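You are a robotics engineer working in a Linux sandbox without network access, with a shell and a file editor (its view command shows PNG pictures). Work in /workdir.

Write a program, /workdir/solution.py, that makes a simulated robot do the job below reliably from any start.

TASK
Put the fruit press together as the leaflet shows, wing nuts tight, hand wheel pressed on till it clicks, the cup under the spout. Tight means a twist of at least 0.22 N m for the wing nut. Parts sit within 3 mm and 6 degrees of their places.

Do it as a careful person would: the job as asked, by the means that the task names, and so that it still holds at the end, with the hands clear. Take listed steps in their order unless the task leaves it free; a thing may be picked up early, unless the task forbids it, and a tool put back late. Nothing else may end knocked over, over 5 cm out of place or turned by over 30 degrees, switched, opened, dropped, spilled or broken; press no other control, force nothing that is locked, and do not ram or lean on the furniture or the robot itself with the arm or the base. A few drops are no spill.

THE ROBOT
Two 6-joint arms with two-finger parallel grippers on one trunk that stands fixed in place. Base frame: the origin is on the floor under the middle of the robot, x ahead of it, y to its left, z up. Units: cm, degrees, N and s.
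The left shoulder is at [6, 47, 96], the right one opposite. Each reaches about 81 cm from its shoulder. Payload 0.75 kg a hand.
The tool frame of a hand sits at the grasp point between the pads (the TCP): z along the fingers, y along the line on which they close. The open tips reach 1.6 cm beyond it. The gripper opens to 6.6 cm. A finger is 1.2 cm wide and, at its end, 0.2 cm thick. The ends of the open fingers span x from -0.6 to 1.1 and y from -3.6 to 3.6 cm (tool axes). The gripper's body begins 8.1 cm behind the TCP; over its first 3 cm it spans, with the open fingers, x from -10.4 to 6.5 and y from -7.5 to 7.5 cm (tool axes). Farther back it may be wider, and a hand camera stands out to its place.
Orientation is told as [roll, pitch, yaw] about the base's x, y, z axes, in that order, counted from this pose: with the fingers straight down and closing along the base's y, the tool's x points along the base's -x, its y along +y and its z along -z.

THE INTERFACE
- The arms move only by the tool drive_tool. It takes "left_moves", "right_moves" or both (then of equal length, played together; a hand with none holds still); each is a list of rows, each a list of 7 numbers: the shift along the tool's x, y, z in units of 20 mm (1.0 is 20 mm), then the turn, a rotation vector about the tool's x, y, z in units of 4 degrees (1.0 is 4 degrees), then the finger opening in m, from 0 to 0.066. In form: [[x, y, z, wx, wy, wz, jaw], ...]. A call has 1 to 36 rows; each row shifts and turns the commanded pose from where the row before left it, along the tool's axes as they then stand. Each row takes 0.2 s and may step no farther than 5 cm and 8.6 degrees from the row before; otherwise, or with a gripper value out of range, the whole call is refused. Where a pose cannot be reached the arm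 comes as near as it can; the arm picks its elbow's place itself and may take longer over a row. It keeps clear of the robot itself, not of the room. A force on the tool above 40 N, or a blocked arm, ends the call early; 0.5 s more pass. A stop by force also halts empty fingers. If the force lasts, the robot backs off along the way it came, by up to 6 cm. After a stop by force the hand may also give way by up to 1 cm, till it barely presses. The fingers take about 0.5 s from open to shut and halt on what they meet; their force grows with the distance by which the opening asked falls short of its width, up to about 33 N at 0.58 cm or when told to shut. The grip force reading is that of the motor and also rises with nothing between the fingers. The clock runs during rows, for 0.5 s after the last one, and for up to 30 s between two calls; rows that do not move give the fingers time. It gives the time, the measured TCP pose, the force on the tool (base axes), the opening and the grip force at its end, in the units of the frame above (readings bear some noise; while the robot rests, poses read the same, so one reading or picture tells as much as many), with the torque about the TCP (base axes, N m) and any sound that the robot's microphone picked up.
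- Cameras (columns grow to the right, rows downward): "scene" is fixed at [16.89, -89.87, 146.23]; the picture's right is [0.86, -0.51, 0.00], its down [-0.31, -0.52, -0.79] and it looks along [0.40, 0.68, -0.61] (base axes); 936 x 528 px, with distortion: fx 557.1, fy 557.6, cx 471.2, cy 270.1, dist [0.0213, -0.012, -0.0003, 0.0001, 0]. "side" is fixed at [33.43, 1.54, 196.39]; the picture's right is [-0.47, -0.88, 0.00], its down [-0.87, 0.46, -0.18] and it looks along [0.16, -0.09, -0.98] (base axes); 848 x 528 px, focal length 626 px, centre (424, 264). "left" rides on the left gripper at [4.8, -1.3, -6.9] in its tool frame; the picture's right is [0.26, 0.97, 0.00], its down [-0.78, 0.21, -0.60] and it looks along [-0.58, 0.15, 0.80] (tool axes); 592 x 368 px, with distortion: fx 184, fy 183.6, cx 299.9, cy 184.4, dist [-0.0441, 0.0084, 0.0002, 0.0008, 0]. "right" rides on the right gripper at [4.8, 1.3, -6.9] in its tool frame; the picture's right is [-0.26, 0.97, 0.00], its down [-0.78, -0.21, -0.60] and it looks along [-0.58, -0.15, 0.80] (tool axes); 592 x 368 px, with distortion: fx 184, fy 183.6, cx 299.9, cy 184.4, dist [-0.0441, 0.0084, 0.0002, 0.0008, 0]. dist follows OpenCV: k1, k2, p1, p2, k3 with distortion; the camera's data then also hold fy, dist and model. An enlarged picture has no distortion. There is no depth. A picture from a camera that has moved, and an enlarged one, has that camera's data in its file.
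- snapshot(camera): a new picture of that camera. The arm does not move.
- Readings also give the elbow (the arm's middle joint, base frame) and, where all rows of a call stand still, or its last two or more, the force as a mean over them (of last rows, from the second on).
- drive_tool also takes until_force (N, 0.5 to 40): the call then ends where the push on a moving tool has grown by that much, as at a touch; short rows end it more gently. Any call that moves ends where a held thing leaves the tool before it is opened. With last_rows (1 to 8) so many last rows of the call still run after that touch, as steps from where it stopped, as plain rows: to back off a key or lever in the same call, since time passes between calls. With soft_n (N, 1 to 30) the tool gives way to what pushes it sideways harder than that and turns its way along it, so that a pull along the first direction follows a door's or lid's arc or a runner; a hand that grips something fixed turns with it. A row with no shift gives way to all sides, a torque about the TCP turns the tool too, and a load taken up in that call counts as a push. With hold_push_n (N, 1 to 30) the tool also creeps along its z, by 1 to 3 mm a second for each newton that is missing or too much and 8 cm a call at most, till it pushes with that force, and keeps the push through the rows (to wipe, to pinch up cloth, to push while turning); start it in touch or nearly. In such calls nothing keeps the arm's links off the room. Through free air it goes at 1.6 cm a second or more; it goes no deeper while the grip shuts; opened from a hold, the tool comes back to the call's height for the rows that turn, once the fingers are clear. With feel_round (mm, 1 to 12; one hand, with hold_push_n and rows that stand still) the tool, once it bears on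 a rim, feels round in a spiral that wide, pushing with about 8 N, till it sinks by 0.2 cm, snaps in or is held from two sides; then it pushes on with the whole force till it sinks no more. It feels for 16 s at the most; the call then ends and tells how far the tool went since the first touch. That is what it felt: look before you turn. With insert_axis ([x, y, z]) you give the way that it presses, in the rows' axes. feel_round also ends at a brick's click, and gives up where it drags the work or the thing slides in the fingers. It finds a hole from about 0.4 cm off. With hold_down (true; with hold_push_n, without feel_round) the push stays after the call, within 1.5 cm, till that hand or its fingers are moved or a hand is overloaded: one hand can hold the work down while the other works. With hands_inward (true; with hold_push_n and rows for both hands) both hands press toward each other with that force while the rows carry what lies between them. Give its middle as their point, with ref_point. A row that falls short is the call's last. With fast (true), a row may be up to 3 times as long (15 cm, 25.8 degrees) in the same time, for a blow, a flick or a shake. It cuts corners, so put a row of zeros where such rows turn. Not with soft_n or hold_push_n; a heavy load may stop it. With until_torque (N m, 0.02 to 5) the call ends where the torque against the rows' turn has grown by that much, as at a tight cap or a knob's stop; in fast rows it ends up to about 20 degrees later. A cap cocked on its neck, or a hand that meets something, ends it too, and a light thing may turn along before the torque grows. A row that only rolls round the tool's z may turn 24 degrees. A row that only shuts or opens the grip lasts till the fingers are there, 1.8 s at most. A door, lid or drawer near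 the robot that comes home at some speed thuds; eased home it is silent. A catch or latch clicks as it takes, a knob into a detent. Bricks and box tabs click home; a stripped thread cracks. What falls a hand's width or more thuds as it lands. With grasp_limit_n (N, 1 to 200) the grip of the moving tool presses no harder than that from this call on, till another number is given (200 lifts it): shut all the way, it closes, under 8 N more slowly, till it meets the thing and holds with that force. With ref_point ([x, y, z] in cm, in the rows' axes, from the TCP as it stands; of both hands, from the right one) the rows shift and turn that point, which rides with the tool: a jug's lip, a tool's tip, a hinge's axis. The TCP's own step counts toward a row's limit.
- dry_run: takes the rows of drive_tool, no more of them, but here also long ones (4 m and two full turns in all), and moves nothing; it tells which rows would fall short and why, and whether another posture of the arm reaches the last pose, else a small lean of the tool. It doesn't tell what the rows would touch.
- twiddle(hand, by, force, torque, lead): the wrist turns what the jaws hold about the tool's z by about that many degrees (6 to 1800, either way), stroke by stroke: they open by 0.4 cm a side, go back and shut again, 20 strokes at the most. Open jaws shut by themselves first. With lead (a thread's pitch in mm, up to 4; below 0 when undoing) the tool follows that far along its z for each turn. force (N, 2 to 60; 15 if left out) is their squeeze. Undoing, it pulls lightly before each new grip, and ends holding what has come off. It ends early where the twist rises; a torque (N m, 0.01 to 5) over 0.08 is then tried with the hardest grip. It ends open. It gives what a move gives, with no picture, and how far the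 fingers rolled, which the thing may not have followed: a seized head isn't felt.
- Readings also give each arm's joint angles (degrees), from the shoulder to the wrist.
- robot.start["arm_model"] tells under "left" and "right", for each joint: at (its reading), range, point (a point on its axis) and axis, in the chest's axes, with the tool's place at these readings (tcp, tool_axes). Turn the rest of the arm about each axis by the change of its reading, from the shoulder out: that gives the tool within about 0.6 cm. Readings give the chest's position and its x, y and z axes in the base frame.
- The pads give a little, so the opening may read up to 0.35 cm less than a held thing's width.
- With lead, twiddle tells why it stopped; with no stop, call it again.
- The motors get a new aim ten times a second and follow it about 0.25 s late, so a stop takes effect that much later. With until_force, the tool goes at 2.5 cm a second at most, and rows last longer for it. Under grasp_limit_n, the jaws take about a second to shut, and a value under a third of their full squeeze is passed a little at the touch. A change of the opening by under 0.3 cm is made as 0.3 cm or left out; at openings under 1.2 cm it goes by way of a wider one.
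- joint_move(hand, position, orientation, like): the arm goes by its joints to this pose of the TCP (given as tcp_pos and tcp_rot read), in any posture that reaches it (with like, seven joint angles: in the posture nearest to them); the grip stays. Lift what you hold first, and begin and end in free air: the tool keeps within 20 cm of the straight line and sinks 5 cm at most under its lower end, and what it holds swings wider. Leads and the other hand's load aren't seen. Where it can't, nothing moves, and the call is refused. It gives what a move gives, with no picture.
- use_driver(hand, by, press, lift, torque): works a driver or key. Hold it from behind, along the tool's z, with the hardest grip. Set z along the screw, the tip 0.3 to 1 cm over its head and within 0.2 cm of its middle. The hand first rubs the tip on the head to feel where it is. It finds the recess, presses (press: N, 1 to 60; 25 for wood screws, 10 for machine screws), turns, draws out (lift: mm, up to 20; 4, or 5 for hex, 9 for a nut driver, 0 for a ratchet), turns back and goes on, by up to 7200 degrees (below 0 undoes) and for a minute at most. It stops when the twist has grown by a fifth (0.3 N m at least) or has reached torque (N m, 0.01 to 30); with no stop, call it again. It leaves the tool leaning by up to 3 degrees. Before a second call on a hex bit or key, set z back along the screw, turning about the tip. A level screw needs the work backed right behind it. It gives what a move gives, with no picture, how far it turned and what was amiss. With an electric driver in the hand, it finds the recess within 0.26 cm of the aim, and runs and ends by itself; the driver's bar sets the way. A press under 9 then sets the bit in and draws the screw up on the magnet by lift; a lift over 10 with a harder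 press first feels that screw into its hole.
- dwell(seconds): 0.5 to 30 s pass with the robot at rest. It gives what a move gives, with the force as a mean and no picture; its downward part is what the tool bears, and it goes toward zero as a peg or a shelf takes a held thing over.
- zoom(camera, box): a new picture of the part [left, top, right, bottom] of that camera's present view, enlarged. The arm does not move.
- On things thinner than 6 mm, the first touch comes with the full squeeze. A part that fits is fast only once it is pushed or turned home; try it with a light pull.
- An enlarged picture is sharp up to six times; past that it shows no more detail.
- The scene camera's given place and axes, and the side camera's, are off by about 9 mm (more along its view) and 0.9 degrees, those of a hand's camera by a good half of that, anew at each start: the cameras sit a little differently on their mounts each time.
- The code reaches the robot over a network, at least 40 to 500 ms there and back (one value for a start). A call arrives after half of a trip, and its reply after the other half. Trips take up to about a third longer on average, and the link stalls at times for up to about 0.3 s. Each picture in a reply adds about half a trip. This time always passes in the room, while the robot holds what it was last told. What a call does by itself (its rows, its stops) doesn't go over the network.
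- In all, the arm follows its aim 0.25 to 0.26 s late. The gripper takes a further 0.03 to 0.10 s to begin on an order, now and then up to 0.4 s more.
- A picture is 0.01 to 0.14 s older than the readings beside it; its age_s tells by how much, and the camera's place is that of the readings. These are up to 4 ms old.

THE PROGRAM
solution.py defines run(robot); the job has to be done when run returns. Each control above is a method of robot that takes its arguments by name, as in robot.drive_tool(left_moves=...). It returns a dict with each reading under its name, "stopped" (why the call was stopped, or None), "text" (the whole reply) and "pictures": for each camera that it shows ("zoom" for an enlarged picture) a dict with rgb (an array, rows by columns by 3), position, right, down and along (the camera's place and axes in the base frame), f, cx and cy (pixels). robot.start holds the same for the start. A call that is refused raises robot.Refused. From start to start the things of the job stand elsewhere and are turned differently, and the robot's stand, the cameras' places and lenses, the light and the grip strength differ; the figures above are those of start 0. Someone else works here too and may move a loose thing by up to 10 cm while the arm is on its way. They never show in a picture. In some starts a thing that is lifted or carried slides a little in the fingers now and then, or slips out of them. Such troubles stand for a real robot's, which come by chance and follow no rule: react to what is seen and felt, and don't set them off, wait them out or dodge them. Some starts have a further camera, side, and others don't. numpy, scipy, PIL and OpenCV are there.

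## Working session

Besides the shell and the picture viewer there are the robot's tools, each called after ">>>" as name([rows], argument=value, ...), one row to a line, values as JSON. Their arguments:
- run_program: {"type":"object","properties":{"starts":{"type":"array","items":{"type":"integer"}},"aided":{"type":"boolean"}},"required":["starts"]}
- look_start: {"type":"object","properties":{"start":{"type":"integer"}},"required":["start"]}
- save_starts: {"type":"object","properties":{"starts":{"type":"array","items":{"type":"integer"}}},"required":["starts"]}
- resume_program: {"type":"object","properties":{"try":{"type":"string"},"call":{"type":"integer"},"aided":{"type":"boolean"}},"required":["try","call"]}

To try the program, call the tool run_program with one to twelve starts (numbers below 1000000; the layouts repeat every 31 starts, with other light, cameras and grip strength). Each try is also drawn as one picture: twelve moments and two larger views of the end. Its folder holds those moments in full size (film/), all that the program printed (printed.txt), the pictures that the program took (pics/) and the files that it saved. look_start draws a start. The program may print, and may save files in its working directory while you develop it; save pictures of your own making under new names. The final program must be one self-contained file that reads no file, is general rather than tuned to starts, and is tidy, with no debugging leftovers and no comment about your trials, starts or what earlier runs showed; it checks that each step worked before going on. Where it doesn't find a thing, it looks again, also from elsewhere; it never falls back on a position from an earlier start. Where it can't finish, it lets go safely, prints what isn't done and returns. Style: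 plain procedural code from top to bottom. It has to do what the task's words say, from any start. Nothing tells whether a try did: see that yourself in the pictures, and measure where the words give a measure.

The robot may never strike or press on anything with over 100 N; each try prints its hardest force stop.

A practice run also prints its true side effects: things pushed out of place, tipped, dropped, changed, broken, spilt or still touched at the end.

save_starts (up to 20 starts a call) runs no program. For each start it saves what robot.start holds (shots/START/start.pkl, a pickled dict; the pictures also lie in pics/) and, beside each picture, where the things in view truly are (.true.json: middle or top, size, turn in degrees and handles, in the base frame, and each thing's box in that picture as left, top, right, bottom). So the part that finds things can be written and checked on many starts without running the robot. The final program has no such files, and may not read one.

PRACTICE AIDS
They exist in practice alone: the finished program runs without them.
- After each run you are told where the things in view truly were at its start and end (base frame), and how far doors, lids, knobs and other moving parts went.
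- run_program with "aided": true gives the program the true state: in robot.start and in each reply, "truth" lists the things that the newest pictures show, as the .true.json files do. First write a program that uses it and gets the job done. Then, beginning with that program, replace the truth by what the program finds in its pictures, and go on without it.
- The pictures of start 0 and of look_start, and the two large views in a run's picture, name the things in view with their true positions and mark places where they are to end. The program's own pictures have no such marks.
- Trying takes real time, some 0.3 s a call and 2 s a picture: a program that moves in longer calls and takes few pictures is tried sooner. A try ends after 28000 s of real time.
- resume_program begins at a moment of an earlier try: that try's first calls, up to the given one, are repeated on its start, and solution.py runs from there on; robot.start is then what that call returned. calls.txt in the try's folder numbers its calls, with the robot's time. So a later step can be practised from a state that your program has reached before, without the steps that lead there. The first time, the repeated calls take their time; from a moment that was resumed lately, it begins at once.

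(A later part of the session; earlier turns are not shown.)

```bash
cd /workdir/dev/src; cat h_plan.py
```

```text
# ---------------------------------------------------------------- choosing grips and ways

PARK = np.array([0.0, -40, 110, 0, 70, 0])
NEUTRAL = np.array([0.0, 0, 90, 0, 0, 0])
REACHES = np.array([1.2, 1.2, 0.9, 0.4, 0.5, 0.2])
PAD_X_OFFSET = 0.38
TIGHT, ROOMY, LEAST_SPARE = 0.12, 1.8, 0.5
NO_WAY = Record(cost=np.inf)


def grips(point, width, tilts, azimuth=0.0, depth=0.8, cost=0.0, spare=1.4, floor=-9.0, frame=np.eye(4)):
    """Tool poses in a part's frame that close along its y (turned by azimuth), with the camera below or above."""
    found = []
    for tilt in tilts:
        for side in (0, 180):
            R = turns(2, azimuth) @ turns(1, 180 - tilt) @ turns(2, side)
            T = pose(R, point - R @ [PAD_X_OFFSET, 0, depth])
            T[2, 3] += max(floor - apply(T, [(-0.11, 0, 1.6), (0.85, 0, 1.6)])[:, 2].min(), 0)
            found.append(Record(T=frame @ T, width=width, opening=min(width + spare, 6.6), cost=cost + abs(tilt) / 45))
    return found


TILTS = (0, 12, 24, 33, 42, 50, 58, 66, 74, 82, 90)
ROUND = [at(yaw=a) for a in range(0, 360, 12)]
HALVES = [at(), at(yaw=180)]
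STRAINER.alike, STRAINER.grips = ROUND, grips([0, 0, 2.25], 1.58, TILTS[:9], depth=0.9, spare=2)
HOOP.alike, HOOP.grips = ROUND, grips([0, 5.68, 0.7], 1.84, range(-56, 57, 8), depth=1.05, floor=0.35)
WHEEL.alike = [at(yaw=a) for a in range(0, 360, 90)]
WHEEL.grips = [g for a in range(0, 90, 10) for g in grips([0, 0, 1.9], 2.6, TILTS[:8], a, 1.0, spare=2)]
CUP.alike, CUP.grips = ROUND, grips([0, 0, 2.2], 5.2, TILTS[2:9], depth=0.9)
SLEEVE.alike = ROUND + [at(z=SLEEVE_LENGTH) @ pose(turns(0, 180)) @ T for T in ROUND]
SLEEVE.grips = grips([0, 0, 4.8], 2.0, TILTS, depth=0.7, spare=2) + [
    g for a in (0, 4, 8) for g in grips([0, 0, 5.6], 2.0, range(30, 58, 3), a, 1.25, 4)]
YOKE.alike = HALVES
YOKE.grips = [g for a in range(0, 180, 15) for g in grips([0, 0, 7.8], 1.26, TILTS[4:], a, 0.7, spare=2.4) +
              grips([0, 0, 10.0], 0.94, TILTS[-2:], a, 0.9, 2, 2.4)]
STAVE.alike = HALVES + [at(z=STAVE_LENGTH) @ pose(turns(0, 180)) @ T for T in HALVES]
STAVE.grips = (grips([0, 0, 7.8], 1.0, TILTS, depth=0.6) + grips([-0.8, 0, 8.3], 1.0, TILTS[1:], depth=1.0, cost=1) +
               grips([0, 0, 8.0], 2.8, TILTS, 90, 0.9, 0.5, 1.2) + grips([0, 0, 8.5], 2.8, TILTS[2:], 90, 1.2, 1.2, 1.2) +
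               grips([-1.05, 0, 8.4], 1.0, TILTS[3:], depth=1.2, cost=2.5) +
               [g for skew in (-27, -19, 19, 27) for g in grips([0, 0, 8.4], 2.85, TILTS[6:], 90 + skew, 1.15, abs(skew) / 7, 1.2)])
NUT.alike = HALVES
NUT.level_grips = grips([0, 0, 1.5], 3.6, [90], 90, 1.15)[:1]
NUT.grips = NUT.level_grips + [
    g for skew in (0, 10, -10, 20, -20, 30, -30, 40, -40) for sign in (1, -1)
    for g in grips([-0.4 * np.sign(skew) * (abs(skew) > 25), -0.15 if abs(skew) > 25 else -0.6, 0.84], 3.6,
                   sign * np.array([0, 10, 20, 28, 35, 40, 45, 50, 54, 58]), 90 + skew, 1.15, abs(skew) / 9, frame=inverse(NUT.rests[0]))]


def spot(places, path, costs=0.0, **traits):
    """Where a part stands or is to stand: poses that will do, and the shifts that lead out of there."""
    places = np.array(places)
    usual = dict(homes=places, rim=0.0, anchor=world.base, arms=world.arms, grips=None, company=[], daring=0.0, finish=None)
    where = Record(places=places, path=np.array(path, float), costs=costs + np.zeros(len(places)), known={}, **{**usual, **traits})
    where.origin = place(where.anchor)
    return where


def resting_spot(kind, T, company=(), daring=0.0):
    return spot([T @ S for S in kind.alike], [Z * 1.2, Z * 3.2], company=list(company), daring=daring)


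def room():
    T = at(*place(world.base)[:2, 3], TABLE)
    return [(TABLE_TOP, T), (WALL, T), (TRUNK, np.eye(4))]


def strain(arm, q):
    """How awkward postures are; infinite for those that the arm can't take."""
    q = q - world.x[arm.error]
    cost = (np.maximum(42 - q[..., 2], 0) / 8 + np.maximum(28 - np.abs(q[..., 4]), 0) / 8 + (q[..., 3] / 100) ** 2 +
            (q[..., 5] / 130) ** 2 + np.maximum(q[..., 4] - 105, 0) / 8 + np.maximum(q[..., 1] - 65, 0) / 2)
    return np.where(allowed(q) & (np.abs(q[..., 4]) > 5), cost, np.inf)


def joints_for(arm, T, near=NEUTRAL):
    return backward(arm, shifted(T, -world.x[arm.stand]), near)


def tool_at(arm, q):
    return shifted(forward(arm, q), world.x[arm.stand])


def room_left(arm, q, opening, others, daring=0.0):
    """The clearance of the fingers, or that of the rest of the arm less what it needs on top."""
    shapes = arm_shapes(arm, q, opening)
    if abs(q[4]) > 70 and clearance(shapes[2:3], scenery(shapes[4:5]), 1.0) < 0.5:
        return -1.0
    least = clearance(shapes[:1], others, 1.0 - daring, -daring)
    return daring + (clearance(shapes[1:5], others, least + 0.5, -daring) - 0.5 if least > -daring else least)


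def reaches(where, arm, grip):
    """Tool poses, postures and their costs for each of the spot's poses."""
    key = arm, grip
    if key not in where.known:
        tools = where.places @ grip.T
        Q = joints_for(arm, tools)
        costs = where.costs + strain(arm, Q)
        if costs.min() < np.inf:
            out = joints_for(arm, shifted(tools, where.path[-1]), Q)
            costs[~allowed(out - world.x[arm.error]) | (np.abs(out - Q).max(1) > 60)] = np.inf
        where.known[key] = tools, Q, costs
    return where.known[key]


def try_stance(thing, where, arm, grip, k):
    """What it costs the arm to have that grip on the thing in the spot's k-th pose, and how it gets away."""
    if 'others' not in where.known:
        where.known['others'] = scenery(shapes_of([t for t in world.things if t is not thing and not t.hand]) + room() + where.company)
    others, (tool, q, cost) = where.known['others'], [column[k] for column in reaches(where, arm, grip)]
    least = room_left(arm, q, grip.width + LEAST_SPARE, others, where.daring)
    for shift in where.path:
        if least > TIGHT:
            least = min(least, room_left(arm, joints_for(arm, shifted(tool, shift), q), grip.width, others, where.daring))
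    if least <= TIGHT:
        return NO_WAY
    wide = room_left(arm, q, grip.opening, others, where.daring) > max(TIGHT, where.daring)
    opening = grip.opening if wide else grip.width + LEAST_SPARE
    tight, way = way_out(arm, q, opening, scenery(others.shapes + [(thing.kind, where.places[k])]), least, where.daring)
    cost += 3 * (1 - tight) ** 2 + 1.5 * (not wide)
    return Record(cost=cost, q=q, index=k, way=way, opening=opening, spot=where) if tight > TIGHT else NO_WAY


def stance_at(thing, where, arm, grip, limit=np.inf):
    """The best posture, at a cost under the limit, in which the arm has that grip on the thing at the spot."""
    costs, best = reaches(where, arm, grip)[2], NO_WAY
    for k in np.argsort(costs)[:72]:
        if costs[k] >= min(best.cost, limit) - 0.3:
            break
        key = arm, grip, k
        if key not in where.known:
            where.known[key] = try_stance(thing, where, arm, grip, k)
        if where.known[key].cost < min(best.cost - 0.2, limit):
            best = where.known[key]
    return best


def way_out(arm, q, opening, others, least, daring):
    """The roomiest way for the open hand to draw back, and its clearance."""
    T, best = tool_at(arm, q), (0.0, Z)
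    for way in (-T[:3, 2], unit(Z - T[:3, 2]), Z):
        back = joints_for(arm, shifted(T, np.outer([0, 1.5, 3, 4.5], way)), q)
        tight = least if allowed(back - world.x[arm.error]).all() and np.abs(back - q).max() < 35 else 0
        for posture in back:
            if tight > TIGHT:
                tight = min(tight, room_left(arm, posture, opening, others, daring) + 0.1)
        if tight > best[0] + 0.05:
            best = tight, way * 4.5
        if tight > min(least - 0.1, 0.5):
            break
    return best


def choices(thing, spots, limit=np.inf, count=1, arms=None):
    """The best few pairs of arm and grip that serve at all of the spots, best first."""
    pairs = [([reaches(where, arm, grip)[2].min() for where in spots], arm, grip)
             for arm in arms or spots[0].arms for grip in spots[0].grips or thing.kind.grips]
    found = []
    for bounds, arm, grip in sorted(pairs, key=lambda pair: sum(pair[0]) + pair[2].cost):
        cost, stances = sum(bounds) + grip.cost, []
        if cost >= limit:
            break
        for where, bound in zip(spots, bounds):
            if cost < limit:
                stances.append(stance_at(thing, where, arm, grip, limit - cost + bound))
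                cost += stances[-1].cost - bound
        if cost < limit:
            found.append(Record(cost=cost, thing=thing, arm=arm, grip=grip, put=stances[0], take=stances[-1]))
            found.sort(key=lambda move: move.cost)
            limit = found[count - 1].cost - 0.4 if len(found) >= count else limit
    return found[:count]


def best_move(thing, spots, limit=np.inf):
    """The move from the last of the spots to the first."""
    return (choices(thing, spots, limit) or [NO_WAY])[0]


def free_places(thing, wishes, company=()):
    """Empty places on the table for the thing, sorted by how well one of the moves in each list of wishes serves there."""
    kind, press = thing.kind, place(world.base)[:3, 3]
    grid = np.array([(x, y, TABLE) for x in np.arange(press[0] - 21.5, press[0] + 16, 2) for y in np.arange(-44, 45, 2)])
    shapes = shapes_of([t for t in world.things if t is not thing and not t.hand]) + list(company)
    space = np.min([distance(m, apply(inverse(T), grid + Z * z)) for m, T in shapes for z in (0.3, 2.5, 6)], 0)
    space = np.minimum(space - min(np.abs(np.r_[kind.low[:2], kind.high[:2]])), grid[:, 0] - press[0] + 23)
    grid, space = grid[space > 1.1], space[space > 1.1]
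    yaws = [0] if len(kind.alike) >= len(ROUND) else range(0, 360 if kind is NUT else 180, 20)
    places = np.vstack([pose(turns(2, np.full(len(grid), yaw)), grid) for yaw in yaws]) @ kind.rests[0]
    costs = np.tile(8 / space, len(yaws))
    for moves in wishes:
        tools = [places[:, None] @ np.array(kind.alike) @ move.grip.T for move in moves]
        costs = costs + np.min([move.cost + strain(move.arm, joints_for(move.arm, T)).min(1) for move, T in zip(moves, tools)], 0)
    others = scenery(shapes)
    while costs.min() < np.inf:
        T = places[costs.argmin()]
        costs[(norm(places[:, :3, 3] - T[:3, 3]) < 4.5) & (norm(places[:, :3, 0] - T[:3, 0]) < 0.4)] = np.inf
        if clearance([(kind, T)], others, 1.1) > 1.0:
            yield resting_spot(kind, T, company)


def relay(thing, source, target, puts, limit, company=()):
    """The cheapest pair of moves by way of a free place on the table, told as its first move at the cost of both."""
    best = NO_WAY
    takes = [move for arm in world.arms for move in choices(thing, [source], count=len(puts) + 1, arms=[arm])]
    for stop in islice(free_places(thing, [puts, takes], company), 12 if limit < np.inf else 60) if takes else []:
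        second = best_move(thing, [target, stop], limit - 6)
        first = best_move(thing, [stop, source], limit - 5 - second.cost) if second is not NO_WAY else NO_WAY
        if first is not NO_WAY:
            best = first
            best.cost = limit = first.cost + second.cost + 4
        if limit < puts[0].cost + 9:
            break
    return best


def next_move(things, target):
    """The move that takes one of the things to the target, or else to a place on the table from where one does."""
    sources, best = [(thing, resting_spot(thing.kind, place(thing))) for thing in things], NO_WAY
    for thing, source in sources:
        best = min(best, best_move(thing, [target, source], best.cost), key=lambda move: move.cost)
    for count in (5, 40):
        if best is NO_WAY or count == 5 and best.cost > best_move(things[0], [target]).cost + 8:
            puts = choices(things[0], [target], count=count)
            for thing, source in sorted(sources, key=lambda s: best_move(s[0], s[1:]).cost)[:2] if puts else []:
                best = min(best, relay(thing, source, target, puts, best.cost), key=lambda move: move.cost)
    return best


def aside_move(thing, kept_free=()):
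    """A move to a place on the table from where the part can be fetched when the press stands built round it."""
    target = thing.kind.seat()
    for count, daring in ((5, 0), (40, 0), (40, 0.25), (40, 0.5), (40, 0.75)):
        source, puts = resting_spot(thing.kind, place(thing), daring=daring), choices(thing, [target], count=count)
        move = relay(thing, source, target, puts, np.inf, [(BUILT, place(world.base)), *kept_free]) if puts else NO_WAY
        if move is not NO_WAY:
            break
    return move


def small_parts():
    return [thing for thing in world.things if thing.kind in (SLEEVE, NUT, WHEEL, CUP) and not thing.seated]


def rescuing_move(kind):
    """A move that takes a part which is needed later from where the growing press would shut it in."""
    for thing in small_parts() if kind in (STRAINER, STAVE) else []:
        if norm(gap(place(thing), place(world.base))[:2]) < 25:
            later = best_move(thing, [resting_spot(thing.kind, place(thing), [(BUILT, place(world.base))])])
            if later.cost > 7 and later.cost >= best_move(thing, [resting_spot(thing.kind, place(thing))]).cost + 3:
                move = aside_move(thing)
                if move is not NO_WAY:
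                    return move
    return NO_WAY


def clearing_move(things, seat_for):
    """A move that takes away another part which leaves the things no room."""
    places = [place(things[0])[:3, 3], place(world.base)[:3, 3] * [1, 0, 1] - X * 16]
    for other in sorted(set(small_parts()) - set(things), key=lambda other: norm(place(other)[:3, 3] - places).min())[:5]:
        world.things.remove(other)
        wish = next_move(things, seat_for())
        world.things.append(other)
        if wish is not NO_WAY:
            move = aside_move(other, [(ELBOW_ROOM, at(*stance.spot.places[0][:2, 3], TABLE)) for stance in (wish.take, wish.put)])
            if move is not NO_WAY:
                return move
    return NO_WAY


def moving_shapes(arm, q):
    shapes = arm_shapes(arm, q, arm.opening)
    return shapes[:5] + ([(arm.held.kind, tool_at(arm, q) @ own_pose(arm.held))] if arm.held else [])


def hindrances(arm):
    other = world.arms[arm is world.arms[0]]
    return scenery(shapes_of([t for t in world.things if t is not arm.held]) + room() +
                   arm_shapes(other, true_joints(other), other.opening))


def raised(arm, q, height):
    """The posture with the tool at least that high, drawn in as far as the arm's length calls for."""
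    T = tool_at(arm, q)
    T[2, 3] = max(T[2, 3], height)
    wrist = T[:3, 3] - T[:3, 2] * HAND - arm.shoulder
    excess = norm(wrist[:2]) - np.sqrt(max(59.0 ** 2 - wrist[2] ** 2, 100))
    T[:2, 3] -= unit(wrist[:2]) * max(excess, 0)
    return np.clip(joints_for(arm, T, q), LOWEST + world.x[arm.error], HIGHEST + world.x[arm.error])


def open_air(arm, start, others):
    """The nearest posture well clear of everything that the tool can go to in a straight line."""
    T, least = tool_at(arm, start), clearance(moving_shapes(arm, start), others, ROOMY)
    inward = unit((arm.shoulder - T[:3, 3]) * [1, 1, 0])
    ways = [Z, -T[:3, 2], Z - T[:3, 2], 3 * Z + inward, Z + inward] + [apply(at(yaw=a), inward + Z / 2) for a in range(0, 360, 40)]
    best, cost = start, 12 * (ROOMY - least)
    for way in ways:
        q, worst = start, least
        for length in np.arange(1.0, min(cost, 14)):
            last, q = q, joints_for(arm, shifted(T, unit(way) * length), q)
            room = clearance(moving_shapes(arm, q), others, ROOMY)
            worst = min(worst, room)
            if not allowed(q - world.x[arm.error]) or np.abs(q - last).max() > 25 or worst < min(least - 0.15, 0.5):
                break
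            if length + 12 * (ROOMY - room) + 8 * (least - worst) < cost:
                best, cost = q, length + 12 * (ROOMY - room) + 8 * (least - worst)
    return best


def route(arm, start, goal, others):
    """Postures that lead from start to goal clear of everything: straight, over the top, or found by trial."""
    ends = [(tool_at(arm, q)[:3, 3], clearance(moving_shapes(arm, q), others, 2.0)) for q in (start, goal)]

    def passable(a, b, margin):
        steps = 2 + int(np.abs(b - a) @ REACHES / 2.5)
        for q in np.linspace(a, b, steps + 1)[1:][world.random.permutation(steps)]:
            tcp = tool_at(arm, q)[:3, 3]
            need = min([margin] + [least - 0.4 + 0.06 * margin * norm(tcp - p) for p, least in ends])
            if not allowed(q - world.x[arm.error], 0.5) or clearance(moving_shapes(arm, q), others, margin) < need:
                return False
        return True

    for margin in (2.5, 1.5):
        for way in [[]] + [[raised(arm, start, z), raised(arm, goal, z)] for z in (88, 94, 100, 106, 112, 120)]:
            stops = [start] + way + [goal]
            if all(passable(a, b, margin) for a, b in zip(stops, stops[1:])):
                return [b for a, b in zip(stops, stops[1:]) if np.abs(b - a).max() > 0.01]
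    trees = [[start]], [[goal]]
    for k in range(800):
        own, aim = trees[k % 2], (start + goal + PARK) / 3 + world.random.normal(size=6) * 35
        path = min(own, key=lambda path: np.abs(path[-1] - aim) @ REACHES)
        q = path[-1] + (aim - path[-1]) * min(world.random.uniform(3, 25) / (np.abs(aim - path[-1]) @ REACHES), 1)
        if passable(path[-1], q, 1.5):
            own.append(path + [q])
            rest = min(trees[1 - k % 2], key=lambda path: np.abs(path[-1] - q) @ REACHES)
            if passable(q, rest[-1], 1.5):
                left, stops = (own[-1] + rest[::-1])[::-1 if k % 2 else 1], []
                while len(left) > 1:
                    left = left[next(i for i in range(len(left) - 1, 0, -1) if i == 1 or passable(left[0], left[i], 1.5)):]
                    stops.append(left[0])
                return stops
    raise Setback('there is no free way for the arm')


# ---------------------------------------------------------------- where the parts belong

def seat(home, alike, rim, path=None, askew=((0, 0, 0, 0, 0),), anchor=None, **traits):
    """The spot of a part whose home lies that far under a rim. Rows of askew hold a rise, a turn and their cost."""
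    anchor = anchor or world.base
    home = place(anchor) @ home
    return spot([home @ pose(rot(row[1:4]), Z * row[0]) @ S for row in askew for S in alike], path or [Z * (rim + 0.6) / 2, Z * (rim + 0.6)],
                np.repeat([row[4] for row in askew], len(alike)), homes=[home @ S for _ in askew for S in alike], rim=rim, anchor=anchor, **traits)


def strainer_seat():
    return seat(at(z=TRAY_FLOOR), ROUND, POCKET_TOP - TRAY_FLOOR)


def hoop_seat():
    return seat(at(z=HOOP_HOME), ROUND, TRAY_FLOOR + STAVE_LENGTH - HOOP_HOME)


def sleeve_seat(side=1):
    return seat(at(0, side * POST_Y, COLUMN_TOP), ROUND, POST_TOP - COLUMN_TOP)


def yoke_seat():
    return seat(at(z=YOKE_HOME, yaw=90), HALVES, POST_TOP - YOKE_HOME - BEAM_LOW)


def cup_seat():
    return seat(at(PAD_X, 0, PAD_TOP), ROUND, 0, [Z * 0.45 - X * 1.3, Z * 0.45 - X * 2.6, Z * 2.5 - X * 3])


def pocket_seat(k, company=()):
    askew = [(up, x, y, yaw, 1.7 * up + (abs(x) + abs(y) + abs(yaw)) / 2) for up in (0, 0.8)
             for x in (0, -4, 4) for y in (0, -4, 4, -8, 8)[:5 if up else 3] for yaw in (0, -4, 4)]
    return seat(pocket(k), HALVES, POCKET_TOP - TRAY_FLOOR, askew=askew, company=[(STAVE, place(world.base) @ pocket(j)) for j in company if j != k])


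def pocket(k):
    return at(yaw=18 + 36 * k) @ at(POCKET_RADIUS, 0, TRAY_FLOOR, 90)


def pocket_order():
    """Far pockets come first, in the order in which their staves hinder each other least."""
    stave = Record(kind=STAVE)

    @lru_cache(maxsize=None)
    def effort(k, neighbours):
        return min(best_move(stave, [pocket_seat(k, neighbours)], 18).cost, 40) ** 2

    def total(order):
        return sum(effort(k, frozenset(order[:i]) & {(k + 1) % 10, (k - 1) % 10}) for i, k in enumerate(order))

    return min(permutations((0, 9, 1, 8)), key=total) + (2, 7, 3, 6, 4, 5)
```

```bash
cd /workdir/dev/src; cat i_motion.py j_look.py
```

```text
# ---------------------------------------------------------------- moving the arms
# The joints are soft: a command has to lead its joint by the sag and, the way it moves, by the friction.

def call(control, **arguments):
    try:
        reply = getattr(world.robot, control)(**arguments)
    except world.robot.Refused:
        raise Setback('the robot refused a move')
    for arm in world.arms:
        q = read_joints(arm, reply)
        loosen(arm, np.abs(q - arm.q))
        arm.q, arm.opening = q, reply[arm.name + '_finger_gap']
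    return reply


def sag_and_friction(arm, q):
    T = forward(arm, q)
    r = norm((T[:3, 3] - 14 * T[:3, 2] - arm.shoulder)[:2])
    return np.array([0, -0.024 * r, -0.7, 0, -0.15, 0]), np.array([0.25, 0.0145 * r, 0.45, 0.3, 0.35, 0.3])


def follow_up(arm, aim, reply):
    """Note the new command. After a stop the robot has set its own, which is known only roughly."""
    arm.aim, arm.astray = (arm.q, True) if reply['stopped'] else (aim, arm.astray)
    thing = arm.held
    if thing and (arm.opening < 0.28 or 'left the tool' in (reply['stopped'] or '')):
        lose(thing)
        raise Setback(f'the {thing.kind.name} slipped out of the fingers')


def swing_to(arm, aim):
    """Go by the joints; this also makes the command known exactly."""
    T = forward(arm, aim)
    angles = Rotation.from_matrix(T[:3, :3] @ FINGERS_DOWN).as_euler('xyz', degrees=True)
    reply = call('joint_move', hand=arm.name, position=T[:3, 3].tolist(), orientation=angles.tolist(),
                 like=np.insert(aim * arm.mirror, 2, 0).tolist())
    arm.astray = False
    follow_up(arm, aim, reply)


def drive(arm, aims, may_stop=False, **options):
    """Send the command through these postures, a row for each."""
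    aims = np.clip(aims, LOWEST - LEEWAY, HIGHEST + LEEWAY)
    poses = forward(arm, np.vstack([arm.aim, aims]))
    rows = [[*step[:3, 3] / 2, *rotvec(step[:3, :3]) / 4, arm.jaw / 100] for step in inverse(poses[:-1]) @ poses[1:]]
    reply = call('drive_tool', **{arm.name + '_moves': np.array(rows).tolist()}, **options)
    follow_up(arm, aims[-1], reply)
    if reply['stopped'] and not may_stop:
        raise Setback('the arm met something on its way')
    return reply


def aims_for(arm, postures):
    """The commands that bring the joints through these true postures."""
    last = true_joints(arm)
    unseen, aims = last - arm.q - arm.bias, []
    lead = arm.aim - arm.q - arm.bias - sag_and_friction(arm, arm.q)[0]
    for q in postures:
        sag, friction = sag_and_friction(arm, q)
        lead = np.clip(lead + 4 * (q - last), -friction, friction)
        aims.append(q - unseen + sag + lead)
        last = q
    return np.array(aims)


def run_up(arm, goal, way):
    """Draw back along way and come to the goal afresh, so that every joint's friction acts the same each time."""
    q = joints_for(arm, goal, true_joints(arm))
    back = joints_for(arm, shifted(goal, way), q) - q
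    back = np.where(back < 0, -1, 1) * np.maximum(np.abs(back), 0.2)
    sag, friction = sag_and_friction(arm, q)
    aim, lead = q - true_joints(arm) + arm.q + sag + arm.bias, -np.sign(back) * friction
    drive(arm, [aim + back * share - lead for share in (0.7, 1, 1)] + [aim + back * share + lead for share in np.linspace(1, 0, 6)])


def learn(arm, miss, point):
    """Correct the commands for a miss of that point of the hand."""
    J = about(jacobian(arm, arm.q), point - tool_pose(arm)[:3, 3]) * np.array([[5], [5], [5], [1], [1], [1]])
    arm.bias = np.clip(arm.bias + np.linalg.solve(J.T @ J + 0.05 * np.eye(6), J.T @ (miss * [5, 5, 5, 1, 1, 1])), -3, 3)


def rest(arm):
    drive(arm, [arm.q + sag_and_friction(arm, arm.q)[0] + arm.bias] * 2)


def postures_to(arm, goals, pace):
    """Postures along straight lines through the tool poses, at most pace apart."""
    q, T, postures = true_joints(arm), tool_pose(arm), []
    for goal in goals:
        step = gap(T, goal)
        n = 1 + int(max(norm(step[:3]) / pace, norm(step[3:]) / 4))
        for k in range(n):
            q = joints_for(arm, nudged(T, step * (k + 1) / n), q)
            postures.append(q)
        T = goal
    return postures


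def follow(arm, postures):
    aims = aims_for(arm, postures)
    for some in np.array_split(aims, 1 + (len(aims) - 1) // 36):
        drive(arm, some)


def glide(arm, *goals, pace=0.5):
    follow(arm, postures_to(arm, goals, pace))


def set_jaws(arm, opening, **options):
    arm.jaw = opening
    drive(arm, [arm.q + sag_and_friction(arm, arm.q)[0] + arm.bias] * 3, **options)


def sweep(arm, stops):
    """Go through the postures by the joints, easing into and out of each."""
    postures = [true_joints(arm)]
    for stop in stops:
        path = np.linspace(postures[-1], stop, 41)
        steps = np.array([gap(A, B) for A, B in zip(forward(arm, path[:-1]), forward(arm, path[1:]))])
        length = np.r_[0, np.cumsum(np.max([norm(steps[:, :3]) / 4.2, norm(steps[:, 3:]) / 7.2, np.abs(np.diff(path, axis=0)).max(1) / 12], 0))]
        n = int(length[-1]) + 3
        shares = np.cumsum(np.minimum(np.minimum(np.arange(n), np.arange(n)[::-1]) * 0.4 + 0.3, 1))
        postures += [path[0] + (stop - path[0]) * np.interp(s / shares[-1] * length[-1], length, np.linspace(0, 1, 41)) for s in shares]
    arm.bias = np.zeros(6)
    follow(arm, postures[1:])
    if np.abs(true_joints(arm) - stops[-1]).max() > 20:
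        arm.aim, arm.astray = arm.q, True
        raise Setback('the arm took another posture')


def travel(arm, goal):
    """Take the arm out into the open, and on to the open air next to the goal."""
    others = hindrances(arm)
    start = open_air(arm, true_joints(arm), others)
    stops = route(arm, start, open_air(arm, goal, others), others)
    if np.abs(start - true_joints(arm)).max() > 0.01:
        glide(arm, tool_at(arm, start), pace=0.8)
    if arm.astray:
        with suppress(Setback):
            swing_to(arm, np.clip(arm.q + sag_and_friction(arm, arm.q)[0], LOWEST, HIGHEST))
    if stops:
        sweep(arm, stops)


def other_arm(arm):
    return world.arms[arm is world.arms[0]]


def park(arm):
    if np.abs(arm.q - PARK).max() > 5:
        travel(arm, PARK + world.x[arm.error])


# ---------------------------------------------------------------- looking

OUTLOOKS = np.array([[10.0, -19, 102, 0, 107, -48], [17, -1, 87, 0, 107, -58], [56, 10, 58, 0, 91, 21], [50, -12, 89, 0, 79, 11]])
LOOSE_PARTS = [YOKE, WHEEL, HOOP, STRAINER, CUP, NUT, NUT, SLEEVE, SLEEVE]


def take_view(camera, points=None):
    """A new picture, enlarged round the points if there are any."""
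    if points is None:
        picture = world.robot.snapshot(camera=camera.name)['pictures'][camera.name]
    else:
        size = camera.lens.size
        uv = np.clip(project(camera.lens, apply(inverse(place(camera)), points)), 0, size)
        extent = size * np.clip(np.max(np.ptp(uv, axis=0) / size), 1 / 6, 1)
        corner = np.clip((uv.min(0) + uv.max(0) - extent) / 2, 0, size - extent)
        picture = world.robot.zoom(camera=camera.name, box=np.r_[corner, corner + extent].round().tolist())['pictures']['zoom']
    world.P[camera.slot, camera.slot] += np.diag(np.repeat([0.004, 0.015] if camera.hand else [0.01, 0.003], 3) ** 2)
    return make_view(camera, picture)


def fit(thing, view, least=0.45):
    """Measure the thing and believe the result if its edges agree; None if the view does not show it."""
    found = measure(thing, view)
    if found and found.count > 30:
        if found.quality > least and found.surprise < 7:
            believe(found)
            return True
        return False


def ball(centre, radius):
    return centre + radius * np.vstack([np.eye(3), -np.eye(3)])


def outline(kind, T, margin=1.15):
    return apply(T, kind.middle + (kind.skin[::7] - kind.middle) * margin)


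def shows(camera, thing, stance=None):
    """How many of the thing's marks the camera sees, counted up to a hundred."""
    return len(visible_marks(thing, camera, camera.lens, stance or present_stance(), 100)[0])


def look(thing, landmarks, points, cameras, play):
    """Measure the thing and the landmarks round the points, allowing it that play if it does not fit at once.
    Tells whether it is there, or None if no camera sees its place."""
    views = [take_view(camera, points) for camera in cameras if shows(camera, thing) > 35]
    for view in views:
        for landmark in landmarks:
            fit(landmark, view)
    verdicts = [fit(thing, view) for view in views]
    if verdicts.count(False) > verdicts.count(True):
        doubt(thing, play)
        verdicts = [fit(thing, view, 0.52) for view in views]
    return verdicts.count(True) >= verdicts.count(False) if any(verdict is not None for verdict in verdicts) else None


def fixed_cameras():
    return [camera for camera in world.cameras if not camera.hand]


def sees(camera, points, stance=None, but=None):
    """The share of the points that lie in the camera's open view."""
    stance = stance or present_stance()
    C = place(camera, stance)
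    return np.mean(in_picture(camera.lens, apply(inverse(C), points)) & ~hidden_by(screens(camera, stance, but), C[:3, 3], points))


def watch(arm, points, but=None, across=np.zeros(3)):
    """Take the hand to where its camera has the points in open view, if possible looking across that direction."""
    centre, size = points.mean(0), norm(points - points.mean(0)).max()
    azimuth, dip, roll, far = [g.ravel() for g in np.meshgrid(range(0, 360, 20), (10, 25, 40, 55, 70, 85), range(0, 360, 45), (15, 23, 34))]
    sight = turns(2, azimuth) @ turns(1, 90 + dip)
    R = sight @ turns(2, roll) @ turns(1, 18)
    Q = joints_for(arm, pose(R, centre - sight[:, :, 2] * (far + size)[:, None] - R @ arm.camera.T[:3, 3]))
    costs = strain(arm, Q) + norm(Q - arm.q) / 150 + far / 12 + 4 * (sight[:, :, 2] @ across) ** 2 + (not across.any()) * (85 - dip) / 40
    others, best = hindrances(arm), (np.inf, None)
    for k in np.argsort(costs)[:300]:
        if costs[k] < best[0] and clearance(moving_shapes(arm, Q[k]), others, 4.0) > 3.5:
            seen = sees(arm.camera, points, {**present_stance(), arm.name: (Q[k] - world.x[arm.error], arm.opening)}, but)
            if seen > 0.4 and costs[k] + 8 * (1 - seen) < best[0]:
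                best = costs[k] + 8 * (1 - seen), Q[k]
    if best[1] is not None:
        travel(arm, best[1])
        rest(arm)
    return best[1] is not None


def free_arms(point):
    return sorted([arm for arm in world.arms if not arm.held], key=lambda arm: norm(point - arm.shoulder))


def find(thing, views, area=WORK_AREA, ways=1):
    """Search the views for the thing and look closer at what may be it. If it is there, it joins the world's things."""
    kind = thing.kind
    for T, score in search(kind, views, area, ways):
        if score < 0.35:
            break
        frame, spots = ball(apply(T, kind.middle), kind.radius + 2.5), apply(T, kind.spots)
        cameras = [camera for camera in world.cameras if sees(camera, spots) > 0.7]
        cameras = cameras or [arm.camera for arm in free_arms(T[:3, 3])[:1] if watch(arm, spots)]
        close = [take_view(camera, frame) for camera in cameras]
        T, score = search(kind, close or views, T[:2, 3] + [[-3, -3], [3, 3]], ways)[0]
        before = world.x, world.P.copy()
        reseat(thing, T, STANDING)
        world.things.append(thing)
        verdicts = [fit(thing, view, 0.42) for view in close or views]
        if score > 0.55 and verdicts.count(True) >= max(verdicts.count(False), 1):
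            return True
        world.things.pop()
        world.x, world.P = before
    return False


def overview(move):
    """Pictures of the whole table from the fixed cameras and from several postures of each free arm."""
    views = [take_view(camera) for camera in fixed_cameras()]
    for arm in free_arms(np.zeros(3)):
        for q in OUTLOOKS * arm.mirror:
            move(arm, q)
            views.append(take_view(arm.camera))
            fit(arm.fingers, views[-1])
        move(arm, PARK)
    return views


def locate(thing):
    """Find a lost thing: near where it was, then from other sides, then anywhere."""
    centre, ways = thing.T[:3, 3], len(thing.kind.rests)
    ground = at(*centre[:2], TABLE + 1)
    area, frame = centre[:2] + [[-14, -14], [14, 14]], apply(ground, ring(13 + thing.kind.radius / 2, 0))
    patch, views = apply(ground, ring(4, 0) + ring(10, 0)), []
    for arm in [None] + free_arms(centre) if centre.any() else []:
        if arm is None or watch(arm, patch):
            views += [take_view(camera, frame) for camera in world.cameras if sees(camera, patch) > 0.2]
            if find(thing, views, area, ways):
                return True
    for arm in free_arms(centre):
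        park(arm)
    return find(thing, overview(travel), WORK_AREA, ways)


def add_thing(kind, T, sigma):
    world.things.append(new_thing(kind, T, sigma))
    return world.things[-1]


def find_base(views):
    guesses = sorted([search(BASE, [view])[0] + (view,) for view in views], key=lambda guess: -guess[1])
    world.base = add_thing(BASE, guesses[0][0], [6, 6, 0.02, 0.1, 0.1, 8])
    if sum(bool(fit(world.base, view, 0.4)) for _, _, view in guesses) < 2:
        raise Setback('the press was not found')


def survey():
    """Look over the table from all sides and find the press and its parts."""
    for arm in world.arms:
        swing_to(arm, (arm.q + PARK) / 2)
        swing_to(arm, PARK)
    views = overview(swing_to)
    find_base(views)
    press = place(world.base)[:2, 3]
    T, score = search(LEAFLET, views, press + [[12, -25], [32, 25]])[0]
    add_thing(LEAFLET, T if score > 0.6 else at(press[0] + 18, press[1], TABLE), STANDING)
    for kind in [FULL_RACK] * 2 + LOOSE_PARTS:
        thing = new_thing(kind, np.eye(4), STANDING)
        if find(thing, views):
            for view in views if kind is not NUT else []:
                fit(thing, view, 0.5)
            if kind is FULL_RACK:
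                thing.kind = RACK
                for slot in RACK_SLOTS:
                    add_thing(STAVE, place(thing) @ slot, [0.3, 0.3, 0.03, 1, 1, 2])
        else:
            reseat(thing, np.eye(4), STANDING)
            world.lost.append(thing)
```

```bash
cd /workdir/dev/src; cat k_handle.py l_fasten.py m_job.py
```

```text
# ---------------------------------------------------------------- taking and setting parts

SLIDING = np.array([0.15, 0.02, 0.15, 0.4, 3, 0.4])
SHIFTING = np.array([0.5, 0.5, 0.1, 1, 1, 6])
SETTLING = np.array([0.1, 0.1, 0.1, 2, 2, 4])


def near(arm, T, way, posture):
    travel(arm, joints_for(arm, shifted(T, way), posture))
    rest(arm)


def settle(arm, goal, point, way, tolerance):
    """Come along way until the point (in the tool's frame) lies where the tool pose goal puts it."""
    for _ in range(5):
        run_up(arm, goal, way)
        miss = gap(tool_pose(arm) @ at(*point), goal @ at(*point))
        learn(arm, 0.85 * miss, apply(goal, point))
        if norm(miss[:3]) < tolerance:
            break


def grasp_pose(move):
    return place(move.thing) @ move.thing.kind.alike[move.take.index] @ move.grip.T


def look_at_fingers(arm, thing, play):
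    """Measure a thing at or between the fingers, with the fixed cameras if the hand's own does not show it."""
    points = np.vstack([outline(thing.kind, place(thing)), ball(tool_pose(arm)[:3, 3], 2.5)])
    seen = look(thing, [arm.fingers], points, [arm.camera], play)
    second = seen or look(thing, [arm.fingers], points, fixed_cameras(), play)
    return seen if second is None else second


def hold(arm, thing, grip):
    """The jaws have shut: the thing now lies between the pads, squared to them."""
    T = inverse(tool_pose(arm)) @ place(thing)
    slip = inverse(grip) @ inverse(T)
    reseat(thing, pose(rot(rotvec(slip[:3, :3]) * [1, 0, 1]), slip[:3, 3] * Y) @ T, np.zeros(6), arm)
    doubt(thing, [0.15, 0.06, 0.15, 1.5, 3, 1.5])
    arm.held, thing.seated = thing, False


def fetch(move):
    arm, thing, way = move.arm, move.thing, move.take.way
    planned = place(thing)
    set_jaws(arm, move.take.opening)
    near(arm, grasp_pose(move), way, move.take.q)
    for share in (0.6, 0):
        if look_at_fingers(arm, thing, SHIFTING) is False:
            lose(thing)
            raise Setback(f'the {thing.kind.name} is not where it was')
        if norm(gap(planned, place(thing))[:3]) > 2:
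            raise Setback(f'the {thing.kind.name} has shifted')
        glide(arm, *[shifted(grasp_pose(move), way * part) for part in ((1, 0.75) if share else (0.2,))])
        settle(arm, shifted(grasp_pose(move), way * share), np.zeros(3), way * 0.15, 0.3 if share else 0.2)
    set_jaws(arm, 0, grasp_limit_n=200)
    if abs(arm.opening - move.grip.width + 0.15) > 0.4:
        set_jaws(arm, move.take.opening)
        glide(arm, shifted(tool_pose(arm), way))
        lose(thing)
        raise Setback(f'the fingers missed the {thing.kind.name}')
    hold(arm, thing, thing.kind.alike[move.take.index] @ move.grip.T)
    start = tool_pose(arm)
    glide(arm, *[shifted(start, shift) for shift in move.take.spot.path])
    look_at_fingers(arm, thing, 3 * SLIDING)


def goal_of(move, shift=0.0, home=False):
    """Where the part is to be let go, or to come to rest, as things are now known."""
    where = move.put.spot
    T = (where.homes if home else where.places)[move.put.index] @ inverse(move.thing.kind.alike[move.take.index])
    return shifted(place(where.anchor) @ inverse(where.origin) @ T, shift)


def tool_for(move, shift=0.0):
    return goal_of(move, shift) @ inverse(own_pose(move.thing))


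def foot_of(move):
    """The middle of the held part's underside, in the tool's frame."""
    return apply(own_pose(move.thing) @ move.thing.kind.alike[move.take.index], np.zeros(3))


def miss_of(move):
    """The shift from the held part's foot to its goal."""
    return apply(tool_for(move), foot_of(move)) - apply(tool_pose(move.arm), foot_of(move))


def landmarks(where):
    return [world.base] + [thing for thing in world.things if thing.kind is YOKE and thing.seated]


def look_at_seat(move, entry, cameras):
    thing, where = move.thing, move.put.spot
    rest(move.arm)
    doubt(thing, SLIDING / 2)
    points = np.vstack([outline(thing.kind, place(thing)), ball(apply(tool_for(move, Z * entry), foot_of(move)), 4)])
    return look(thing, landmarks(where), points, cameras, 3 * SLIDING)


def second_look(move, entry):
    """Look at the part and its seat with the other hand's camera, across the holding hand's line of sight."""
    helper, mouth = other_arm(move.arm), apply(tool_for(move, Z * entry), foot_of(move))
    across = unit((mouth - place(move.arm.camera)[:3, 3]) * [1, 1, 0])
    if watch(helper, ball(mouth + Z, 1.5), move.thing, across):
        look_at_seat(move, entry, [helper.camera])
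        park(helper)


def peck(move, entry, scatter):
    """Dab the part at the rim, righting the aim each time, until it dips in."""
    arm = move.arm
    for k in range(5):
        aside = scatter * np.array([np.cos(2.5 * k), np.sin(2.5 * k), 0]) * (k > 0)
        run_up(arm, tool_for(move, Z * (entry - 0.6) + aside), Z * 1.2)
        miss = miss_of(move)
        if -miss[2] < entry - 0.25 or entry < 0.5 and norm(miss[:2] + aside[:2]) < 0.08:
            return True
        learn(arm, np.r_[0.8 * (miss + aside)[:2], np.zeros(4)], apply(tool_pose(arm), foot_of(move)))
    return False


def lower(move):
    """Take the part down until it stands or sticks."""
    for push in (0.4, 1.0, 1.6):
        glide(move.arm, tool_for(move, -Z * push))
        if miss_of(move)[2] > -0.3:
            break


def thread_in(move, entry):
    """Bring the part from just over its rim down into its seat."""
    arm, where = move.arm, move.put.spot
    way = 0.8 * unit(where.path[0])
    for attempt in range(4):
        settle(arm, tool_for(move, Z * (entry + 0.6)), foot_of(move), way, 0.3)
        look_at_seat(move, entry, [arm.camera] + fixed_cameras())
        if attempt == 1:
            second_look(move, entry)
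        settle(arm, tool_for(move, Z * (entry + 0.4)), foot_of(move), way, 0.15)
        if not entry or peck(move, entry, 0.06 * attempt):
            lower(move)
            if -miss_of(move)[2] < max(entry / 2, 0.4) and (not where.finish or where.finish(move)):
                return
        glide(arm, shifted(tool_pose(arm), Z * (entry + 0.8 + miss_of(move)[2])))
    raise Setback(f'the {move.thing.kind.name} did not go in')


def let_go(move):
    arm, thing = move.arm, move.thing
    rest(arm)
    reseat(thing, goal_of(move, home=True), SETTLING)
    arm.held = None
    set_jaws(arm, move.put.opening)
    run_back(arm, move.put.way)


def run_back(arm, way):
    glide(arm, shifted(tool_pose(arm), way))
    rest(arm)


def deliver(move, exact=True):
    """Carry the held part to its spot and leave it there."""
    arm, thing, where = move.arm, move.thing, move.put.spot
    entry = where.rim - (goal_of(move) - goal_of(move, home=True))[2, 3]
    near(arm, tool_for(move), where.path[-1] + Z, move.put.q)
    doubt(thing, SLIDING)
    look_at_seat(move, entry, [arm.camera])
    q = joints_for(arm, tool_for(move), move.put.q)
    if exact and (not allowed(q - world.x[arm.error], 1) or room_left(arm, q, arm.opening, hindrances(arm)) < -0.15):
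        raise Setback(f'the {thing.kind.name} sits badly in the fingers')
    glide(arm, *[tool_for(move, shift) for shift in [where.path[-1] + Z, *where.path[::-1]] if norm(shift) > entry + 1])
    if exact:
        thread_in(move, entry)
    else:
        settle(arm, tool_for(move, Z * 0.6), foot_of(move), Z * 0.8, 0.25)
        lower(move)
    let_go(move)


def put_aside(arm):
    """Set down on a free place of the table what the hand holds."""
    thing = arm.held
    grip = Record(T=inverse(own_pose(thing)), width=arm.opening + 0.1, opening=min(arm.opening + 1.6, 6.6))
    move = Record(thing=thing, arm=arm, grip=grip, cost=0.0, take=Record(index=0))
    for stop in islice(free_places(thing, [[move]]), 80):
        move.put = stance_at(thing, stop, arm, grip)
        if move.put is not NO_WAY:
            return deliver(move, False)
    raise Setback(f'there is no place to put down the {thing.kind.name}')


def inspect(thing, play):
    """Look at a thing that has been let go, from elsewhere too if it does not show. It is lost if it is not there."""
    points, marks = outline(thing.kind, place(thing), 1.6), [world.base]
    seen = look(thing, marks, points, world.cameras, play)
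    for arm in free_arms(points[0]):
        if not seen and watch(arm, points[::5], thing):
            seen = look(thing, marks, points, [arm.camera], play)
    if seen is False:
        lose(thing)
        raise Setback(f'the {thing.kind.name} is not where it was put')


# ---------------------------------------------------------------- wing nuts and hand wheel
# A nut is turned by the level hand, which swings about the post and takes a new grip for each stroke.

STIFFNESS = np.array([43, 265, 227, 10.4, 37, 10.4])
PILOT, PITCH, NUT_TRAVEL = 0.13, 0.125, 0.92
ENOUGH_TWIST, SLIPPING_TWIST = 0.42, 0.2


def post_top(side):
    return place(world.base) @ at(0, side * POST_Y, POST_TOP)


def level_tool(side, azimuth, height):
    """The tool that reaches past the post from that side, its pads that high over the post's top."""
    R = turns(2, azimuth + 180) @ turns(1, 90)
    return post_top(side) @ pose(R, Z * height - R @ [PAD_X_OFFSET, 0, -0.4])


def azimuth_of(arm):
    return heading(place(world.base)[:3, :3].T @ -tool_pose(arm)[:3, 2]) % 360


def swing_range(arm, side):
    """The least and the greatest azimuth from which the level hand can work at the post."""
    others = scenery(shapes_of([t for t in world.things if t.kind is not NUT and not t.hand]) + room())
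    middle, ends = heading(apply(inverse(post_top(side)), arm.shoulder)) % 360, []
    for sign in (-1, 1):
        reach, q = 0, NEUTRAL
        while reach < 66:
            q = joints_for(arm, level_tool(side, middle + sign * (reach + 2), 0.85), q)
            if strain(arm, q) == np.inf or room_left(arm, q, 5.2, others) < TIGHT:
                break
            reach += 2
        ends.append(middle + sign * reach)
    return ends


def nut_seat(side=1):
    arm = max(world.arms, key=lambda arm: np.ptp(swing_range(arm, side)) + side * arm.shoulder[1] / 4)
    low, high = swing_range(arm, side)
    return seat(at(0, side * POST_Y, POST_TOP - PILOT), [at(yaw=min(high - 8, low + 95) + 90)], PILOT, arms=[arm],
                grips=NUT.level_grips, finish=lambda move: start_thread(move, side, low))


def start_thread(move, side, low):
    """Turn the held nut on the post's tip, pressing lightly; a pull tells whether the thread has taken."""
    arm, post = move.arm, post_top(side)
    start, turn = tool_pose(arm), azimuth_of(arm) - low - 4
    arc = [post @ at(z=-0.4, yaw=-a) @ inverse(post) @ start for a in np.linspace(0, turn, int(turn / 3))]
    glide(arm, *arc)
    down = tool_pose(arm)
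    glide(arm, shifted(down, Z * 0.9))
    if tool_pose(arm)[2, 3] - down[2, 3] < 0.35:
        move.put.spot.homes = [post @ at(z=-PILOT, yaw=azimuth_of(arm) + 90)]
        move.put.way, move.put.opening = -4.5 * down[:3, 2], 5.2
        return True
    glide(arm, *[shifted(T, Z * 1.3) for T in arc[::-1]])
    return False


def swing(arm, side, azimuth, height, jaw, **options):
    """Swing the level hand about the post; tells the twist that the arm then reads."""
    start = azimuth_of(arm)
    n = int(abs(azimuth - start) / 7.2) + 3
    shares = np.cumsum(np.minimum(np.minimum(np.arange(n), np.arange(n)[::-1]) * 0.4 + 0.3, 1))
    postures = [true_joints(arm)]
    for share in shares / shares[-1]:
        postures.append(joints_for(arm, level_tool(side, start + (azimuth - start) * share, height), postures[-1]))
    arm.jaw = jaw
    return drive(arm, aims_for(arm, postures[1:]), True, **options)[arm.name + '_ft_torque'][2]


def tighten(arm, nut, side):
    """Run the nut down stroke by stroke until the twist has grown well over that of the idle swing."""
    low, high = swing_range(arm, side)
    steps = np.linspace(high, low, 2 + int((high - low) / 22))[1:]
    height, turned, slips = place(nut)[2, 3] - post_top(side)[2, 3] + 1.7, 0.0, 0
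    azimuth = np.clip(azimuth_of(arm), low, high)
    set_jaws(arm, 5.2)
    glide(arm, shifted(level_tool(side, azimuth, height), -3 * level_tool(side, azimuth, height)[:3, 2]), level_tool(side, azimuth, height))
    swing(arm, side, high, height, 5.2)
    idle = [[swing(arm, side, azimuth, height, 5.2)] for azimuth in steps]
    for _ in range(48):
        level = max(height - PITCH * turned / 360, 1.7 - NUT_TRAVEL)
        swing(arm, side, high, level, 5.2)
        learn(arm, 0.5 * gap(tool_pose(arm), level_tool(side, high, level)), apply(post_top(side), Z * level))
        arm.jaw = 0
        drive(arm, [arm.aim] * 5, True, grasp_limit_n=22)
        by_tips = arm.opening > 3.1
        for azimuth, readings in zip(steps, idle):
            readings.append(swing(arm, side, azimuth, level, 0, grasp_limit_n=200 if by_tips else 22))
            twist = readings[-1] - np.median(readings[:-1])
            if twist > (SLIPPING_TWIST if by_tips else ENOUGH_TWIST):
                break
        turned += 180 if high - low > 112 else 90
        slips += by_tips and twist > SLIPPING_TWIST
        yaw = azimuth_of(arm) + 90 * (arm.opening > 3.1)
        set_jaws(arm, 5.2, may_stop=True, grasp_limit_n=200)
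        if twist > ENOUGH_TWIST or slips > 3:
            break
    run_back(arm, -4.5 * tool_pose(arm)[:3, 2])
    reseat(nut, post_top(side) @ at(z=-NUT_TRAVEL, yaw=yaw), [0.05, 0.05, 0.25, 1, 1, 15])
    inspect(nut, [0, 0, 0.2, 0, 0, 40])
    if twist < SLIPPING_TWIST or (inverse(post_top(side)) @ place(nut))[2, 3] > 0.25 - NUT_TRAVEL:
        raise Setback('the wing nut is not tight on the beam')


def wheel_seat():
    yoke = next((thing for thing in world.things if thing.kind is YOKE and thing.seated), None)
    return seat(at(z=PIN_FOOT + YOKE_HOME * (not yoke)), WHEEL.alike, PIN_TOP - PIN_FOOT, anchor=yoke, finish=press_home)


def press_home(move):
    """Push the held wheel straight down, harder and harder, until it clicks."""
    arm = move.arm
    rest(arm)
    levers = np.degrees(about(jacobian(arm, arm.q), place(move.thing)[:3, 3] - tool_pose(arm)[:3, 3])[2]) / 100
    start, per_newton = arm.aim, -np.degrees(levers / STIFFNESS)
    for force in range(6, 49, 3):
        reply = drive(arm, [start + per_newton * f for f in (force - 3, force - 1.5, force, force)], True)
        clicked = 'snap' in reply['text'] or 'click' in reply['text']
        if clicked or reply['stopped']:
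            break
    drive(arm, np.linspace(arm.aim, start, 7), True)
    return clicked


# ---------------------------------------------------------------- the job

SETBACKS = 6


def check_table():
    """Loose things that the fixed cameras no longer show in their places count as lost."""
    views = [take_view(camera) for camera in fixed_cameras()]
    for thing in list(world.things):
        if not thing.seated and thing.kind not in (BASE, LEAFLET):
            fits = [found.quality for found in (measure(thing, view) for view in views) if found and found.count > 60]
            points = outline(thing.kind, place(thing), 1.6)
            if fits and max(fits) < 0.35 and look(thing, [], points, fixed_cameras(), SHIFTING) is False:
                lose(thing)


def loose(kind):
    return [thing for thing in world.things if thing.kind is kind and not thing.seated]


def tidy_up(kind):
    """Empty the hands and bring the knowledge of the table up to date."""
    for arm in world.arms:
        if arm.held:
            put_aside(arm)
    check_table()
    for thing in list(world.lost):
        if (thing.T[:3, 3].any() or thing.kind is kind and not loose(kind)):
            if locate(thing):
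                world.lost.remove(thing)
            else:
                reseat(thing, np.eye(4), STANDING)
    if not loose(kind):
        raise Setback(f'no {kind.name} was found')


def choose_move(kind, seat_for):
    """The next move toward seating a part of that kind, and whether it ends in the seat."""
    target = seat_for()
    things = [thing for thing in loose(kind) if norm(place(thing)[:3, 3] - target.homes[0][:3, 3]) < 2.5] or loose(kind)
    move = rescuing_move(kind)
    move = next_move(things, target) if move is NO_WAY else move
    move = clearing_move(things, seat_for) if move is NO_WAY else move
    if move is NO_WAY:
        raise Setback(f'no arm can bring the {kind.name} to its place')
    return move, move.put.spot is target


def install(kind, *which):
    """Bring a part of that kind to its seat and see that it sits there."""
    setbacks = 0
    for _ in range(16):
        try:
            tidy_up(kind)
            move, last = choose_move(kind, lambda: kind.seat(*which))
            park(other_arm(move.arm))
            fetch(move)
            deliver(move, last)
            inspect(move.thing, 2.5 * SETTLING)
            if last:
                off = gap(goal_of(move, home=True), place(move.thing))
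                if norm(off[:3]) > (0.2 if kind is CUP else 0.35) or norm(off[3:5]) > 5:
                    raise Setback(f'the {kind.name} sits askew')
                move.thing.seated = True
                return move
        except Setback as setback:
            print(f'trying again: {setback}')
            setbacks += 1
            if setbacks > SETBACKS:
                break
    raise Setback(f'the {kind.name} could not be put in its place')


def fasten(side):
    move = install(NUT, side)
    for _ in range(3):
        try:
            return tighten(move.arm, move.thing, side)
        except Setback as setback:
            print(f'trying again: {setback}')
    raise Setback('a wing nut could not be tightened')


def fill_pockets():
    for k in pocket_order():
        install(STAVE, k)


STRAINER.seat, STAVE.seat, HOOP.seat, SLEEVE.seat = strainer_seat, pocket_seat, hoop_seat, sleeve_seat
YOKE.seat, NUT.seat, WHEEL.seat, CUP.seat = yoke_seat, nut_seat, wheel_seat, cup_seat
STEPS = [('the strainer', install, STRAINER), ('the staves', fill_pockets), ('the hoop', install, HOOP),
         ('the left sleeve', install, SLEEVE, 1), ('the right sleeve', install, SLEEVE, -1), ('the yoke', install, YOKE),
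         ('the left wing nut', fasten, 1), ('the right wing nut', fasten, -1), ('the hand wheel', install, WHEEL), ('the cup', install, CUP)]


def run(robot):
    set_up(robot)
    done = 0
    try:
        survey()
        for _, step, *details in STEPS:
            step(*details)
            done += 1
    except Setback as setback:
        print(f'giving up: {setback}; not done: ' + ', '.join(step[0] for step in STEPS[done:]))
    for arm in world.arms:
        with suppress(Setback):
            if arm.held:
                put_aside(arm)
        with suppress(Setback):
            park(arm)
```

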